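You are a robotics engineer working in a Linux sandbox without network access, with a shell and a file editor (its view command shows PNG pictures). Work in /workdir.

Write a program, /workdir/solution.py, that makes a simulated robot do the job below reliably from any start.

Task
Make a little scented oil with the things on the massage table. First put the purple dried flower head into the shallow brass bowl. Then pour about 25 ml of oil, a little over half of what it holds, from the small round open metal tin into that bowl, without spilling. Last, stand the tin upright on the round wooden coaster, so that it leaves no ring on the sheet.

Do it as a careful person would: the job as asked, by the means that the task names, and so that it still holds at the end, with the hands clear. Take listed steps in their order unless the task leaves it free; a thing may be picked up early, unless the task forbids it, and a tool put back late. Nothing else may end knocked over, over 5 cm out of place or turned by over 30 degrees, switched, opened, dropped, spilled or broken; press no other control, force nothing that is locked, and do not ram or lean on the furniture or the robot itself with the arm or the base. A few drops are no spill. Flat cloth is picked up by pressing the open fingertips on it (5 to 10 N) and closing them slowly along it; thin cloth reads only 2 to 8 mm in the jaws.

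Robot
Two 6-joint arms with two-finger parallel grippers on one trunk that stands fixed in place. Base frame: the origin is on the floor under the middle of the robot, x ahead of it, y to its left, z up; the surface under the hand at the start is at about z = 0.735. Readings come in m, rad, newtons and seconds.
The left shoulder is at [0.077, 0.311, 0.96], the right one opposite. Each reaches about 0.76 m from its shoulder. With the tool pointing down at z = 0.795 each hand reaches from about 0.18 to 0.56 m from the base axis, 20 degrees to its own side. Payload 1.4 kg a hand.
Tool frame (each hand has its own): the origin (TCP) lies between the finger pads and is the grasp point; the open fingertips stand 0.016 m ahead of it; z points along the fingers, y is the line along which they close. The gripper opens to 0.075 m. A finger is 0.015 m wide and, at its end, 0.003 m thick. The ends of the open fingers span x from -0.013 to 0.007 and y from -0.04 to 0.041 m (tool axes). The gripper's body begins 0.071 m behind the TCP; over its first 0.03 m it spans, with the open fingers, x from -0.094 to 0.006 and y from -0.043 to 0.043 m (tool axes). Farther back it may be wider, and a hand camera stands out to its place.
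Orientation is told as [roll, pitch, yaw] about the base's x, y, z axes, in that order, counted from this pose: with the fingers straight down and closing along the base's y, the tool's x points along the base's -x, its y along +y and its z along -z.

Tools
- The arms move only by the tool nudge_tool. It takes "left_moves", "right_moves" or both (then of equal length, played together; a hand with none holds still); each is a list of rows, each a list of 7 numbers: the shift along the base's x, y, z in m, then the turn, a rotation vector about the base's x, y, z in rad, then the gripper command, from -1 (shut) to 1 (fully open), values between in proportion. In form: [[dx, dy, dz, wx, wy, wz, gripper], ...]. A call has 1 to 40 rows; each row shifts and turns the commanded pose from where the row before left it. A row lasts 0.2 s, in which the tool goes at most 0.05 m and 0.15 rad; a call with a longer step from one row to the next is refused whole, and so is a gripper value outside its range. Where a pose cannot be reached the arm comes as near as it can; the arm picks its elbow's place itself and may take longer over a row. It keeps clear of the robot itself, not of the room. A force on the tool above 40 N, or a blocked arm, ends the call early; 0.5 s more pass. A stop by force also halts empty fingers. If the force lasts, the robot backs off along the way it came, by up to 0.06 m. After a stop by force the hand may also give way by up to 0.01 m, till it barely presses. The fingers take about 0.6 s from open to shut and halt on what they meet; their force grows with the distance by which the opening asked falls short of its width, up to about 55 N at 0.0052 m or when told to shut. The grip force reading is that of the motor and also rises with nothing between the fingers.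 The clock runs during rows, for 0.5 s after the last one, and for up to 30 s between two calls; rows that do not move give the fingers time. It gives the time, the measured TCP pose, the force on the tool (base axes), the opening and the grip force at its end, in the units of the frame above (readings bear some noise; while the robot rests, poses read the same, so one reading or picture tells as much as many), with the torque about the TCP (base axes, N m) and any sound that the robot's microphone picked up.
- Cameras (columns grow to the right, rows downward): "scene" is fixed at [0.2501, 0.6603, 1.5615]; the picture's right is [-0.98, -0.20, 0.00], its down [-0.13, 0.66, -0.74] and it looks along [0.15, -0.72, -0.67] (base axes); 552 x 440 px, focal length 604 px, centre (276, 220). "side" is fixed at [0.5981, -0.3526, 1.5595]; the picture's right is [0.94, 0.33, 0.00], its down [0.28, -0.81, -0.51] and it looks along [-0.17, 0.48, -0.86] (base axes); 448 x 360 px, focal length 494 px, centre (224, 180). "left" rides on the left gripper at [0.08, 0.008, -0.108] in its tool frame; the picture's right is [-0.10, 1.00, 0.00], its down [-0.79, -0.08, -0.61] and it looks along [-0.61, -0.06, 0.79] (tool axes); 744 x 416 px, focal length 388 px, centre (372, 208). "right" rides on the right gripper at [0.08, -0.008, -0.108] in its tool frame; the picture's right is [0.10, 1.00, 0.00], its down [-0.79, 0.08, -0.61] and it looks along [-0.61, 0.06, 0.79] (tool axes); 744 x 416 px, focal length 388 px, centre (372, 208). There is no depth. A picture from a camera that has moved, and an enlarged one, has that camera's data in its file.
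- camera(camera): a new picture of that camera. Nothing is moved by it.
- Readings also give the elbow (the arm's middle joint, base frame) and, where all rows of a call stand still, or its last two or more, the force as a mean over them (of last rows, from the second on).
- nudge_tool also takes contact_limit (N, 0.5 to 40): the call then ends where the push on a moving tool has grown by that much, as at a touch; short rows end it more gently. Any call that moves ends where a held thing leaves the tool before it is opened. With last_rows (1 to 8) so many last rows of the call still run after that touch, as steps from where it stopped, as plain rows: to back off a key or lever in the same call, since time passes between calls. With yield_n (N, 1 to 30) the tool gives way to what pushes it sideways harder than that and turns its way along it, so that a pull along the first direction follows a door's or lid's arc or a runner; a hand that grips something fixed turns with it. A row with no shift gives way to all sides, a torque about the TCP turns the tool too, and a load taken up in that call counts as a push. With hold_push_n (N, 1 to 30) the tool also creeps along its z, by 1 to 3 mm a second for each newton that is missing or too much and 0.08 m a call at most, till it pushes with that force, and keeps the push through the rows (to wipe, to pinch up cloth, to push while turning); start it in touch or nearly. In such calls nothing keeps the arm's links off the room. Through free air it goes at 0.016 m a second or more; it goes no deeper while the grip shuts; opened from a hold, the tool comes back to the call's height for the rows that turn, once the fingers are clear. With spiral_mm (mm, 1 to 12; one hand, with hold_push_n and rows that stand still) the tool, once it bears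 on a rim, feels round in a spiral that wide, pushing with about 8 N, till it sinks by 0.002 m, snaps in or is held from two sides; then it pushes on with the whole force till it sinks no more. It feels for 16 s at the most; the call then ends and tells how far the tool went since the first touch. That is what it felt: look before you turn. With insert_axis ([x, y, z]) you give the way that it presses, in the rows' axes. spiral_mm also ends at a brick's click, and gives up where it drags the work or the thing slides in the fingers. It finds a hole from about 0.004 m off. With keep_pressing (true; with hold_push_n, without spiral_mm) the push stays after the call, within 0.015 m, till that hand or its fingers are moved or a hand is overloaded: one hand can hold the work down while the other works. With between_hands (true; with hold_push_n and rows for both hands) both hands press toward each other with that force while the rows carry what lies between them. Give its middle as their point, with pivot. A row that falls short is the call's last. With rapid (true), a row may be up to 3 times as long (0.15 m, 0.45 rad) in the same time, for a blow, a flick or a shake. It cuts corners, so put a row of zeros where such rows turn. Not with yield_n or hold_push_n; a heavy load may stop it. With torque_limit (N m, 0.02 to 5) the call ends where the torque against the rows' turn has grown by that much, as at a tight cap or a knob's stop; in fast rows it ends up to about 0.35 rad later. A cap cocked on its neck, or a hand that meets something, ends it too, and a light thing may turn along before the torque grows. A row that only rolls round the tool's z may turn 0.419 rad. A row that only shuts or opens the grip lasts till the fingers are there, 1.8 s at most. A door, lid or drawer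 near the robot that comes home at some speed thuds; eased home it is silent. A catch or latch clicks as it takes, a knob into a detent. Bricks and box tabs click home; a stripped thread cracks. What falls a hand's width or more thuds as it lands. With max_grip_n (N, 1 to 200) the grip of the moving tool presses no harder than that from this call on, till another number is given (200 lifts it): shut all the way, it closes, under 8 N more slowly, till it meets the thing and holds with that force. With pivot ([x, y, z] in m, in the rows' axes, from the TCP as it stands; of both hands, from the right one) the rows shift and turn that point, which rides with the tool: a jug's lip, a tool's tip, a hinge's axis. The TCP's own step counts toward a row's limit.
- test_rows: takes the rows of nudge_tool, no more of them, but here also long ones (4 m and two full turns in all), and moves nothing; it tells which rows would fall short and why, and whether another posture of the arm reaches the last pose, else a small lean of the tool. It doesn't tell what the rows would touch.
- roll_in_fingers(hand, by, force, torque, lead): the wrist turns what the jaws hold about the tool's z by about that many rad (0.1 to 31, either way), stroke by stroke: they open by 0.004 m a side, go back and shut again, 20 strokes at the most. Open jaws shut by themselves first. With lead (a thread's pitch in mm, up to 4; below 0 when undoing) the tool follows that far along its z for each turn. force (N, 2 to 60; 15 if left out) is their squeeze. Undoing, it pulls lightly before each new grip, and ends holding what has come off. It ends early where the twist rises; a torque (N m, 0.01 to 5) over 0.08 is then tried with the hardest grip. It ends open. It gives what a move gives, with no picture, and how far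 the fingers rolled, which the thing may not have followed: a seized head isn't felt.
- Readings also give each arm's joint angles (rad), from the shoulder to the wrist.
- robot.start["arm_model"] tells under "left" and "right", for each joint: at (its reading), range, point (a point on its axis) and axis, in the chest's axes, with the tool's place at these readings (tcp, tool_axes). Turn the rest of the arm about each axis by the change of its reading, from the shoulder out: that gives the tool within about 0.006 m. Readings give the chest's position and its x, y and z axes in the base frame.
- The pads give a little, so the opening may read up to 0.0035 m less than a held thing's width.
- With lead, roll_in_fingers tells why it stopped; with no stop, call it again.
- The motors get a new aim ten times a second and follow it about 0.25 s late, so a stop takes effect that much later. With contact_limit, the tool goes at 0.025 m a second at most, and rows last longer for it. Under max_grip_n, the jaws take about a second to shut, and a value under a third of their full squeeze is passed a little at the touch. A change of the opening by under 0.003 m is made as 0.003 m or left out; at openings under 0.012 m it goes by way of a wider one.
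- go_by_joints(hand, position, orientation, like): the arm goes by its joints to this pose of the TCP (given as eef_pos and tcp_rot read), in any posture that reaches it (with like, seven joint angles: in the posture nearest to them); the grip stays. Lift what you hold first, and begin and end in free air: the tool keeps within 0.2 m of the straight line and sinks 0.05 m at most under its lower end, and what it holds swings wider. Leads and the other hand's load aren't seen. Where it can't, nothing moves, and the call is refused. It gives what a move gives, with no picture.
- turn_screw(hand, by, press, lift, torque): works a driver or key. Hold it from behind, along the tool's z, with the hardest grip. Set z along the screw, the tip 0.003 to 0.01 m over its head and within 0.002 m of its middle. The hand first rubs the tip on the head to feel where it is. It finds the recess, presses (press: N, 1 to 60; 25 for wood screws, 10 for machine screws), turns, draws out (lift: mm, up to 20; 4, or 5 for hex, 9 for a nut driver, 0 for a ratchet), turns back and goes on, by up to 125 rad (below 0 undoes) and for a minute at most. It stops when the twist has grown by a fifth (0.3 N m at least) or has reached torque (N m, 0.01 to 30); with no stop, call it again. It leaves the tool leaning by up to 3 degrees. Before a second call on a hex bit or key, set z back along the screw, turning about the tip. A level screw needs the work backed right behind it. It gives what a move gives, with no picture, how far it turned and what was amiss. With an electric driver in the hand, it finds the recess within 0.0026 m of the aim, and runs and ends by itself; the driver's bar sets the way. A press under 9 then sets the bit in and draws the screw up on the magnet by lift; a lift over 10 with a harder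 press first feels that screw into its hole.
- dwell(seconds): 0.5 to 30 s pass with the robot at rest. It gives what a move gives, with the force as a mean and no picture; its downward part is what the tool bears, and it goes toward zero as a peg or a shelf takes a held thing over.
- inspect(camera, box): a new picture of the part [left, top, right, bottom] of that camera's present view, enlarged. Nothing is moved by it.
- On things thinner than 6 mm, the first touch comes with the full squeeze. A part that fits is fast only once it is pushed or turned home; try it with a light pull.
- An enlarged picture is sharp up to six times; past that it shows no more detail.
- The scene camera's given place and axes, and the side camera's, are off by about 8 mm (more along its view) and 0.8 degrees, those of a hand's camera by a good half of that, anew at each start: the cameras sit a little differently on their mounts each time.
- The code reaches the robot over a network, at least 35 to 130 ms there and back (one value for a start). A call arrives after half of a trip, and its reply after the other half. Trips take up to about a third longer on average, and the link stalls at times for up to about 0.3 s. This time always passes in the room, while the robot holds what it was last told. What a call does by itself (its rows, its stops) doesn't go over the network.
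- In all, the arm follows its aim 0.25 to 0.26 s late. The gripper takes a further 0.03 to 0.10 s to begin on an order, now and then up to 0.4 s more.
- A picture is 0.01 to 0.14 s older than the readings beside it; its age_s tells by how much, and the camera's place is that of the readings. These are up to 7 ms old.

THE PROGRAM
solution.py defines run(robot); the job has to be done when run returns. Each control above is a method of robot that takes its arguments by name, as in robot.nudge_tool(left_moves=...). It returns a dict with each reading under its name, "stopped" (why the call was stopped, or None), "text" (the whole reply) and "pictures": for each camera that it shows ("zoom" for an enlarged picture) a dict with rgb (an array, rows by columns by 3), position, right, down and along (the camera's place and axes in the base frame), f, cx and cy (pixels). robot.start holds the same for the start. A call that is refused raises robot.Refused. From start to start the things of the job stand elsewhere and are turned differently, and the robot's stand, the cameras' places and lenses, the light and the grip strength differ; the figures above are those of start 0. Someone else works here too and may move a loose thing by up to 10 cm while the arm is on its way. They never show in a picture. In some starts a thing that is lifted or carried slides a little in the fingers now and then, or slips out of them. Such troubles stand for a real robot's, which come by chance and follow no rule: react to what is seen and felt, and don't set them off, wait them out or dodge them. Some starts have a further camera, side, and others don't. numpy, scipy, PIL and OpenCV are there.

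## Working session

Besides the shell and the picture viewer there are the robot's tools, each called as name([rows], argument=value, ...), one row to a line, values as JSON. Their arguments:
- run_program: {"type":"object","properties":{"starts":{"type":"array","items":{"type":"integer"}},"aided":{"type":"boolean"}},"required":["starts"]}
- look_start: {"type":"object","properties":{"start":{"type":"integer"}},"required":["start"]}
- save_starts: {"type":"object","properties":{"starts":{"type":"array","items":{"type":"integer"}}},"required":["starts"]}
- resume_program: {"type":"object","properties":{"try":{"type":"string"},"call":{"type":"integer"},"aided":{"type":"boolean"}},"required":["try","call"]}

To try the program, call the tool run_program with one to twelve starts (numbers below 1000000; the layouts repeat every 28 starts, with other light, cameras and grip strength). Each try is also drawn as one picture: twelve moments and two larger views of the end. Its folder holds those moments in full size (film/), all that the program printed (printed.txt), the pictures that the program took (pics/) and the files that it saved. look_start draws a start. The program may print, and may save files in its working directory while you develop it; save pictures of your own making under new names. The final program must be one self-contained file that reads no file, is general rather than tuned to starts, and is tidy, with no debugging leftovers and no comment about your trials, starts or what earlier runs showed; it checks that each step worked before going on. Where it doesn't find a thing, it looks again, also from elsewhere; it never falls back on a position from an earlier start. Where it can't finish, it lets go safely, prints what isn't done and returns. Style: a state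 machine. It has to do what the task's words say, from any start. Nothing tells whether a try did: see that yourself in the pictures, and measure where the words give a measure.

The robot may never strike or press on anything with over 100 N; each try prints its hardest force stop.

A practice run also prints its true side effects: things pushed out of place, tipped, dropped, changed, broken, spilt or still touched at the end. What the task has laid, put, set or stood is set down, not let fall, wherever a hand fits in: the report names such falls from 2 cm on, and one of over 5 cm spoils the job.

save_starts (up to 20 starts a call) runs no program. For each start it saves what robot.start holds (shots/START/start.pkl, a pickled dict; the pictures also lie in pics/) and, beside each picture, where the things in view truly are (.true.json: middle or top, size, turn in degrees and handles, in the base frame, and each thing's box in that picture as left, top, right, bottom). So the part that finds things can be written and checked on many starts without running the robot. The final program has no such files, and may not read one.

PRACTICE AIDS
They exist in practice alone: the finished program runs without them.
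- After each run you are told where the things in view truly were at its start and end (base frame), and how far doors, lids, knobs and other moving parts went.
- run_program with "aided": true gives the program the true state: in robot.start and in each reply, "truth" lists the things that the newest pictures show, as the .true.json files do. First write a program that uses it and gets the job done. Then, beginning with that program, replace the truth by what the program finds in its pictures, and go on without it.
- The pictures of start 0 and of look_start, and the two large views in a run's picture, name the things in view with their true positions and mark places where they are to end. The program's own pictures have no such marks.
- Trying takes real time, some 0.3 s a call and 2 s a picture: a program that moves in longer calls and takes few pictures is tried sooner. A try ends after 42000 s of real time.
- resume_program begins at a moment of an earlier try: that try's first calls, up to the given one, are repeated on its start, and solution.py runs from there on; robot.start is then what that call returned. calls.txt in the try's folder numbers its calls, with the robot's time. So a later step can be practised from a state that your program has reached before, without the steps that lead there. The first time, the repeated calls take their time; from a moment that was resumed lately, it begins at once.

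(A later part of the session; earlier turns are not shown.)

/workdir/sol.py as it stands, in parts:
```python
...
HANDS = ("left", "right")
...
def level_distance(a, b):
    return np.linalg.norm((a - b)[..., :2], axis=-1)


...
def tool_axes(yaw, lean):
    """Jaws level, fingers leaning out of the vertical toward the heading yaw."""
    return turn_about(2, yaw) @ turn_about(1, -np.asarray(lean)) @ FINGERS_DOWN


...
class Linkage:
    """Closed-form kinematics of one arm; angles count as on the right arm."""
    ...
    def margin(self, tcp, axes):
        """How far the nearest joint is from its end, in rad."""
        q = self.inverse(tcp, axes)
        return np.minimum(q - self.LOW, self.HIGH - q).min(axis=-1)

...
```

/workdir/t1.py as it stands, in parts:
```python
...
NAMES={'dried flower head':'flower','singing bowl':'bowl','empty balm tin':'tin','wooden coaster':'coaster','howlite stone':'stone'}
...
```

```bash
cd /workdir && cat t5.py; cat t1.py | head -30; python3 t5.py 52.5
```

```text
from sol import *
import pickle,json,time,sys
from t1 import NAMES
TILT=np.radians(float(sys.argv[1]))
def desc(pl,k,r):
    a=(heading(r.axes)-pl.linkage.azimuth(pl.world.place(k))+np.pi)%(2*np.pi)-np.pi
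    return f'{k[:2]} c{r.cost:.1f} a{a:+.1f} l{np.arccos(-r.axes[2,2]):.2f}'
for s in range(18):
    d=pickle.load(open(f'shots/{s}/start.pkl','rb'));T={}
    for c in d['pictures']:
        for t in json.load(open(f'shots/{s}/pics/000_{c}.true.json'))['things']: T[NAMES.get(t['name'],t['name'])]=np.array(t['centre'])
    W=World({h:Linkage(h,d) for h in HANDS},d['pictures'])
    for k in NEEDED: W.expect(k,T[k])
    if 'stone' in T: W.stones.append(T['stone'])
    P={h:Planner(W,h) for h in HANDS};t=time.time()
    h=min(HANDS,key=lambda h:P[h].flower_grasp().cost+P[h].flower_release().cost);pl=P[h];o=f"{s:2} {h[0]} {desc(pl,'flower',pl.flower_grasp())} {desc(pl,'bowl',pl.flower_release())} | "
    G={h:P[h].tin_grasp(TILT) for h in HANDS};h=min(G,key=lambda h:G[h].cost);pl=P[h];g=G[h];hold=Rim((.013*UP-g.offset)@g.axes,UP@g.axes);po=pl.pours(hold,TILT)[0];rl=pl.tin_release(hold)
    pp=pouring_pose(hold,pl.lip(),po.yaw,po.toward,0)
    print(o,h[0],desc(pl,'tin',g),f"pour c{po.cost:.1f} a{po.yaw-pl.linkage.azimuth(T['bowl']):+.1f} {po.toward-po.yaw:+.1f}",desc(pl,'coaster',rl),pl.way_is_free((T['tin']+g.offset,g.axes),pp),pl.way_is_free(pp,(T['coaster']+rl.offset,rl.axes)),len(pl.viewpoints('tin')[0]),round(time.time()-t,1))
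from sol import *
import pickle,json,base0
np.set_printoptions(precision=2,suppress=True,linewidth=200)
NAMES={'dried flower head':'flower','singing bowl':'bowl','empty balm tin':'tin','wooden coaster':'coaster','howlite stone':'stone'}
if __name__=='__main__':
  for s in range(18):
    d=pickle.load(open(f'shots/{s}/start.pkl','rb'))
    for h in HANDS:
        L=Linkage(h,d);q=L.angles(d[h+'_joint angles']);p,R,_,_=L.forward(q);P,Q=base0.pose(d,h)
        assert np.abs(p-P).max()<.001 and np.abs(R-Q).max()<.004 and np.abs(L.inverse(p,R)-q).max()<1e-6,(s,h,p-P,R-Q)
    line=f'{s}'
    for c,p in d['pictures'].items():
        T={NAMES[t['name']]:t for t in json.load(open(f'shots/{s}/pics/000_{c}.true.json'))['things'] if t['name'] in NAMES}
        v=View(c,p);line+=f' |{c[:2]}'
        for k in SHAPES:
            B=find_blobs(v,k,.735+SHAPES[k].middle)
            if not B and 'box' in T.get(k,{}) and c not in HANDS: line+=f' {k}:MISS'
            for b in B:
                e=np.linalg.norm(b.place-T[k]['centre']) if k in T else 0
                if e>.06: line+=f' {k}:FALSE{b.place[:2]}{b.fullness:.1f}'
                else: line+=f' {k[0]}{b.fullness:.1f}'+('' if k=='tin' or fit_outline(v,k,b.hull,b.place) else 'x')
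    print(line)
 0 l fl c0.2 a+0.5 l0.15 bo c1.7 a+0.0 l0.21 |  r ti c4.4 a+0.0 l0.88 pour c0.5 a+0.0 +0.0 co c0.5 a-0.3 l0.88 True True 400 1.8
 1 r fl c0.0 a+0.0 l0.15 bo c1.7 a+0.0 l0.21 |  r ti c1.5 a+0.6 l0.52 pour c0.8 a-0.6 -0.3 co c0.1 a+0.0 l0.52 True True 256 1.5
 2 r fl c0.2 a+0.0 l0.37 bo c1.7 a+0.0 l0.21 |  r ti c1.5 a+0.0 l0.52 pour c1.0 a-0.9 -0.3 co c0.1 a+0.0 l0.52 True True 308 1.1
 3 l fl c0.0 a+0.0 l0.07 bo c1.7 a+0.0 l0.21 |  r ti c2.9 a+0.0 l0.72 pour c1.4 a-0.8 -0.6 co c0.1 a+0.0 l0.72 True True 439 1.3
 4 l fl c0.0 a+0.0 l0.07 bo c1.7 a+0.0 l0.21 |  r ti c0.9 a+0.0 l0.24 pour c0.8 a+0.0 +3.1 co c0.0 a+0.0 l0.24 True True 343 1.8
 5 r fl c0.8 a+0.5 l0.45 bo c1.7 a+0.0 l0.21 |  r ti c1.1 a-0.2 l0.40 pour c0.9 a-0.2 +3.1 co c0.1 a+0.0 l0.40 True True 398 1.4
 6 l fl c1.1 a-0.8 l0.53 bo c1.7 a+0.0 l0.21 |  l ti c2.0 a+0.6 l0.60 pour c1.1 a-1.1 -0.3 co c0.1 a+0.0 l0.60 True True 411 1.4
 7 r fl c0.1 a+0.0 l0.23 bo c1.7 a+0.0 l0.21 |  r ti c0.9 a+0.0 l0.28 pour c0.8 a+0.0 +3.1 co c0.0 a+0.0 l0.28 True True 262 0.9
 8 r fl c0.2 a+0.3 l0.23 bo c1.7 a+0.0 l0.21 |  r ti c1.5 a+0.9 l0.32 pour c0.8 a+0.0 +3.1 co c0.0 a+0.0 l0.32 True True 121 1.4
 9 r fl c0.2 a+0.0 l0.37 bo c1.7 a+0.0 l0.21 |  r ti c2.4 a+0.0 l0.76 pour c0.6 a+0.0 +0.0 co c0.1 a+0.0 l0.76 True True 333 0.9
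10 l fl c0.1 a-0.5 l0.00 bo c1.7 a+0.0 l0.21 |  r ti c2.5 a+1.1 l0.32 pour c0.8 a+0.0 +3.1 co c0.0 a+0.0 l0.32 True True 125 1.3
11 r fl c0.0 a+0.0 l0.15 bo c1.7 a+0.0 l0.21 |  r ti c5.5 a+0.9 l0.00 pour c0.8 a+0.0 +3.1 co c1.4 a-1.7 l0.00 True True 67 0.3
12 l fl c0.0 a+0.0 l0.07 bo c1.7 a+0.0 l0.21 |  r ti c2.1 a+0.0 l0.60 pour c1.2 a-1.2 -0.3 co c0.1 a+0.0 l0.60 True True 428 1.8
13 r fl c0.1 a+0.0 l0.30 bo c1.7 a+0.0 l0.21 |  r ti c1.7 a-0.2 l0.60 pour c0.8 a-0.6 -0.3 co c0.1 a+0.0 l0.60 True True 254 1.3
14 l fl c0.1 a-0.3 l0.15 bo c2.2 a+0.0 l0.35 |  r ti c1.2 a+0.0 l0.56 pour c0.6 a+0.0 +0.0 co c0.0 a+0.0 l0.56 True True 287 1.3
15 l fl c0.1 a-0.2 l0.07 bo c1.7 a+0.0 l0.21 |  l ti c1.1 a+0.0 l0.40 pour c0.8 a-0.6 -0.3 co c0.1 a+0.0 l0.40 True True 274 1.8
16 r fl c0.1 a+0.2 l0.07 bo c1.7 a+0.0 l0.21 |  r ti c1.3 a+1.1 l0.20 pour c0.8 a+0.0 +3.1 co c0.0 a+0.0 l0.20 True True 119 1.6
17 r fl c0.0 a+0.0 l0.15 bo c1.7 a+0.0 l0.21 |  r ti c3.3 a+0.0 l0.80 pour c0.8 a+0.6 +0.3 co c0.4 a-0.5 l0.80 True True 276 1.3
```

View /workdir/runs/009_start0/film.png

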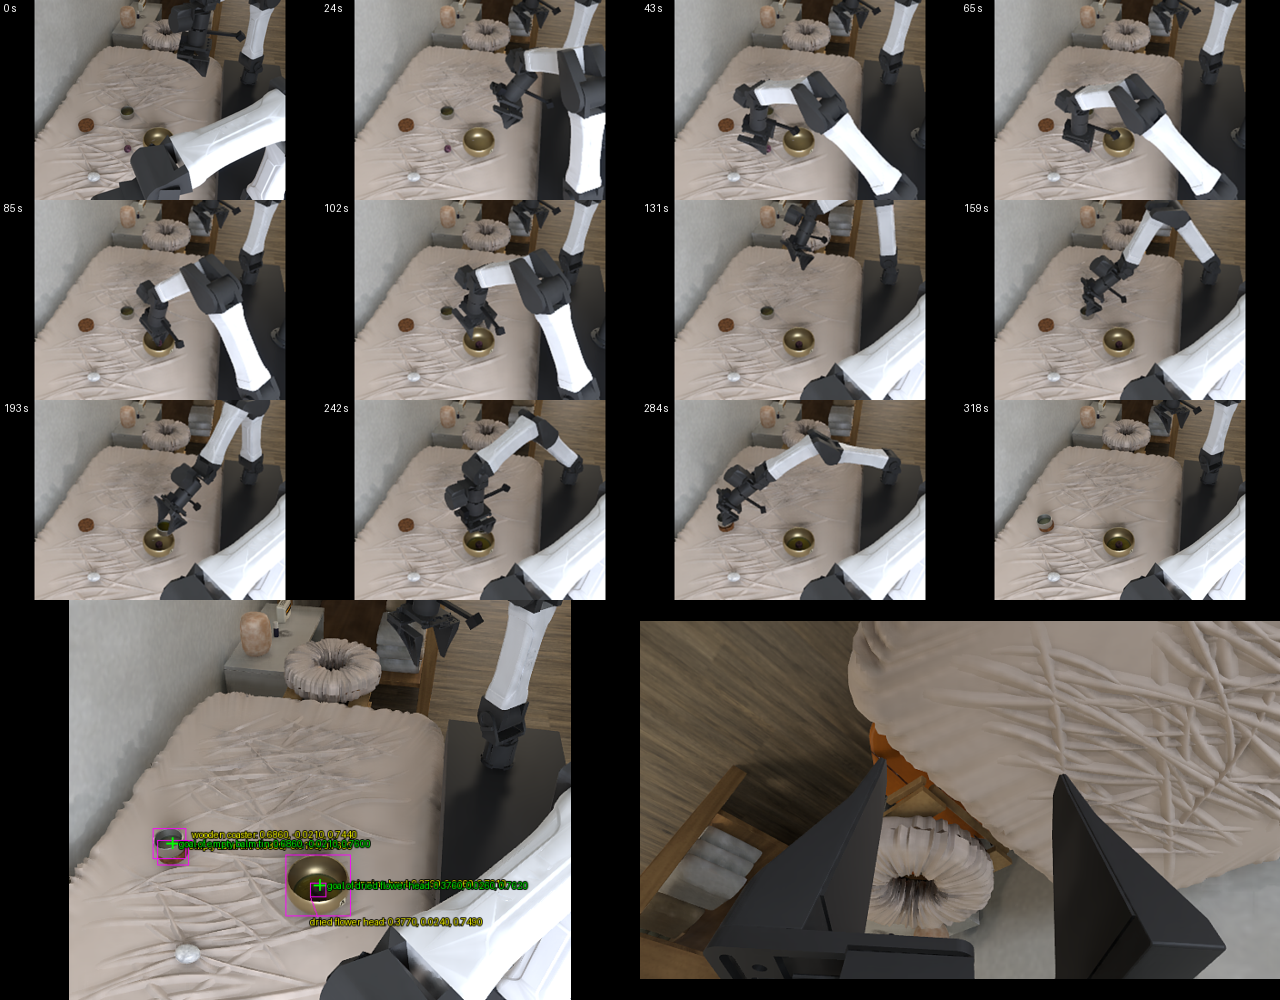

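```bash
cd /workdir && cat > t6.py <<'E'
from sol import *
import pickle,json,time,sys
from t1 import NAMES
d=pickle.load(open('shots/0/start.pkl','rb'))
L=Linkage('right',d);print(L.base)
for lean in (0,.3,.6,.8,.92,1.0,1.1,1.2):
    r=np.arange(.1,.8,.002);ax=tool_axes(np.zeros_like(r),lean)
    o=[]
    for z in (.755,.775,.80,.835):
        tcp=L.base+r[:,None]*[1,0,0];tcp[:,2]=z
        ok=r[L.margin(tcp,ax)>.03];o.append((round(ok.min(),3),round(ok.max(),3)))
    print(lean,*[f'{a:.3f}-{b:.3f}' for a,b in o])
for s in range(18):
    d=pickle.load(open(f'shots/{s}/start.pkl','rb'));T={}
    for c in d['pictures']:
        for t in json.load(open(f'shots/{s}/pics/000_{c}.true.json'))['things']: T[NAMES.get(t['name'],t['name'])]=np.array(t['centre'])
    Ls=[Linkage(h,d) for h in HANDS]
    print(s,round(Ls[0].base[2],3),' '.join(f"{k[:2]}({T[k][0]:.2f},{T[k][1]:+.2f}) {level_distance(T[k],Ls[0].base):.2f}/{level_distance(T[k],Ls[1].base):.2f}" for k in ('flower','bowl','tin','coaster')),list(d['pictures']))
E
python3 t6.py
```

```text
[ 0.06 -0.3   0.96]
0 0.100-0.488 0.100-0.488 0.100-0.484 0.100-0.478
0.3 0.136-0.562 0.124-0.560 0.100-0.556 0.100-0.550
0.6 0.212-0.634 0.206-0.632 0.190-0.630 0.100-0.624
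0.8 0.256-0.676 0.256-0.676 0.248-0.674 0.220-0.670
0.92 0.276-0.698 0.280-0.698 0.276-0.698 0.260-0.696
1.0 0.300-0.712 0.292-0.712 0.292-0.712 0.284-0.710
1.1 0.356-0.726 0.332-0.728 0.308-0.728 0.306-0.728
1.2 0.412-0.736 0.392-0.740 0.360-0.742 0.322-0.742
0 0.96 fl(0.49,+0.06) 0.49/0.56 bo(0.38,+0.03) 0.42/0.45 ti(0.54,-0.12) 0.64/0.51 co(0.69,-0.02) 0.70/0.69 ['scene', 'right', 'left', 'side']
1 0.96 fl(0.42,-0.07) 0.51/0.43 bo(0.48,-0.34) 0.77/0.42 ti(0.52,-0.50) 0.92/0.50 co(0.66,-0.33) 0.87/0.60 ['scene', 'right', 'left', 'side']
2 0.96 fl(0.48,+0.07) 0.48/0.56 bo(0.49,-0.12) 0.60/0.46 ti(0.58,-0.34) 0.83/0.53 co(0.62,-0.10) 0.69/0.60 ['scene', 'right', 'left', 'side']
3 0.96 fl(0.46,+0.24) 0.41/0.67 bo(0.48,+0.07) 0.48/0.56 ti(0.48,-0.28) 0.72/0.42 co(0.69,-0.15) 0.78/0.65 ['scene', 'right', 'left', 'side']
4 0.96 fl(0.36,+0.23) 0.31/0.60 bo(0.38,-0.02) 0.45/0.43 ti(0.36,-0.19) 0.57/0.32 co(0.49,-0.23) 0.68/0.44 ['scene', 'right', 'left', 'side']
5 0.96 fl(0.48,+0.10) 0.47/0.58 bo(0.37,-0.02) 0.44/0.42 ti(0.38,-0.18) 0.58/0.34 co(0.61,-0.15) 0.71/0.57 ['scene', 'right', 'left', 'side']
6 0.96 fl(0.62,+0.15) 0.58/0.72 bo(0.53,+0.08) 0.51/0.60 ti(0.43,-0.02) 0.48/0.46 co(0.49,-0.15) 0.62/0.45 ['scene', 'right', 'left', 'side']
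7 0.96 fl(0.50,-0.01) 0.53/0.52 bo(0.37,-0.13) 0.53/0.35 ti(0.51,-0.44) 0.87/0.47 co(0.57,-0.24) 0.74/0.51 ['scene', 'right', 'left', 'side']
8 0.96 fl(0.26,+0.17) 0.24/0.51 bo(0.43,-0.13) 0.56/0.41 ti(0.27,-0.24) 0.58/0.22 co(0.58,-0.16) 0.70/0.54 ['scene', 'right', 'left', 'side']
9 0.96 fl(0.39,+0.15) 0.37/0.56 bo(0.39,-0.13) 0.54/0.37 ti(0.47,-0.39) 0.80/0.42 co(0.72,-0.31) 0.90/0.66 ['scene', 'right', 'left', 'side']
10 0.96 fl(0.30,+0.27) 0.24/0.62 bo(0.41,-0.02) 0.48/0.45 ti(0.26,-0.19) 0.52/0.23 co(0.58,-0.18) 0.70/0.53 ['scene', 'right', 'left', 'side']
11 0.96 fl(0.30,+0.09) 0.31/0.46 bo(0.32,-0.09) 0.47/0.33 ti(0.24,-0.27) 0.60/0.19 co(0.54,-0.10) 0.62/0.52 ['scene', 'right', 'left', 'side']
12 0.96 fl(0.33,+0.31) 0.27/0.66 bo(0.39,+0.12) 0.37/0.54 ti(0.48,-0.07) 0.56/0.48 co(0.64,-0.08) 0.69/0.62 ['scene', 'right', 'left', 'side']
13 0.96 fl(0.39,+0.11) 0.38/0.53 bo(0.48,-0.17) 0.63/0.44 ti(0.34,-0.49) 0.84/0.34 co(0.67,-0.42) 0.94/0.62 ['scene', 'right', 'left', 'side']
14 0.96 fl(0.46,+0.16) 0.42/0.61 bo(0.37,-0.16) 0.56/0.34 ti(0.40,-0.40) 0.78/0.35 co(0.66,-0.29) 0.84/0.60 ['scene', 'right', 'left', 'side']
15 0.96 fl(0.45,+0.42) 0.41/0.82 bo(0.39,+0.13) 0.37/0.54 ti(0.43,-0.12) 0.56/0.41 co(0.60,+0.12) 0.57/0.69 ['scene', 'right', 'left', 'side']
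16 0.96 fl(0.27,+0.09) 0.29/0.44 bo(0.37,-0.01) 0.44/0.43 ti(0.28,-0.28) 0.62/0.22 co(0.38,-0.26) 0.64/0.32 ['scene', 'right', 'left', 'side']
17 0.96 fl(0.44,-0.02) 0.50/0.47 bo(0.56,-0.26) 0.75/0.50 ti(0.48,-0.42) 0.84/0.44 co(0.71,-0.20) 0.82/0.66 ['scene', 'right', 'left', 'side']
```

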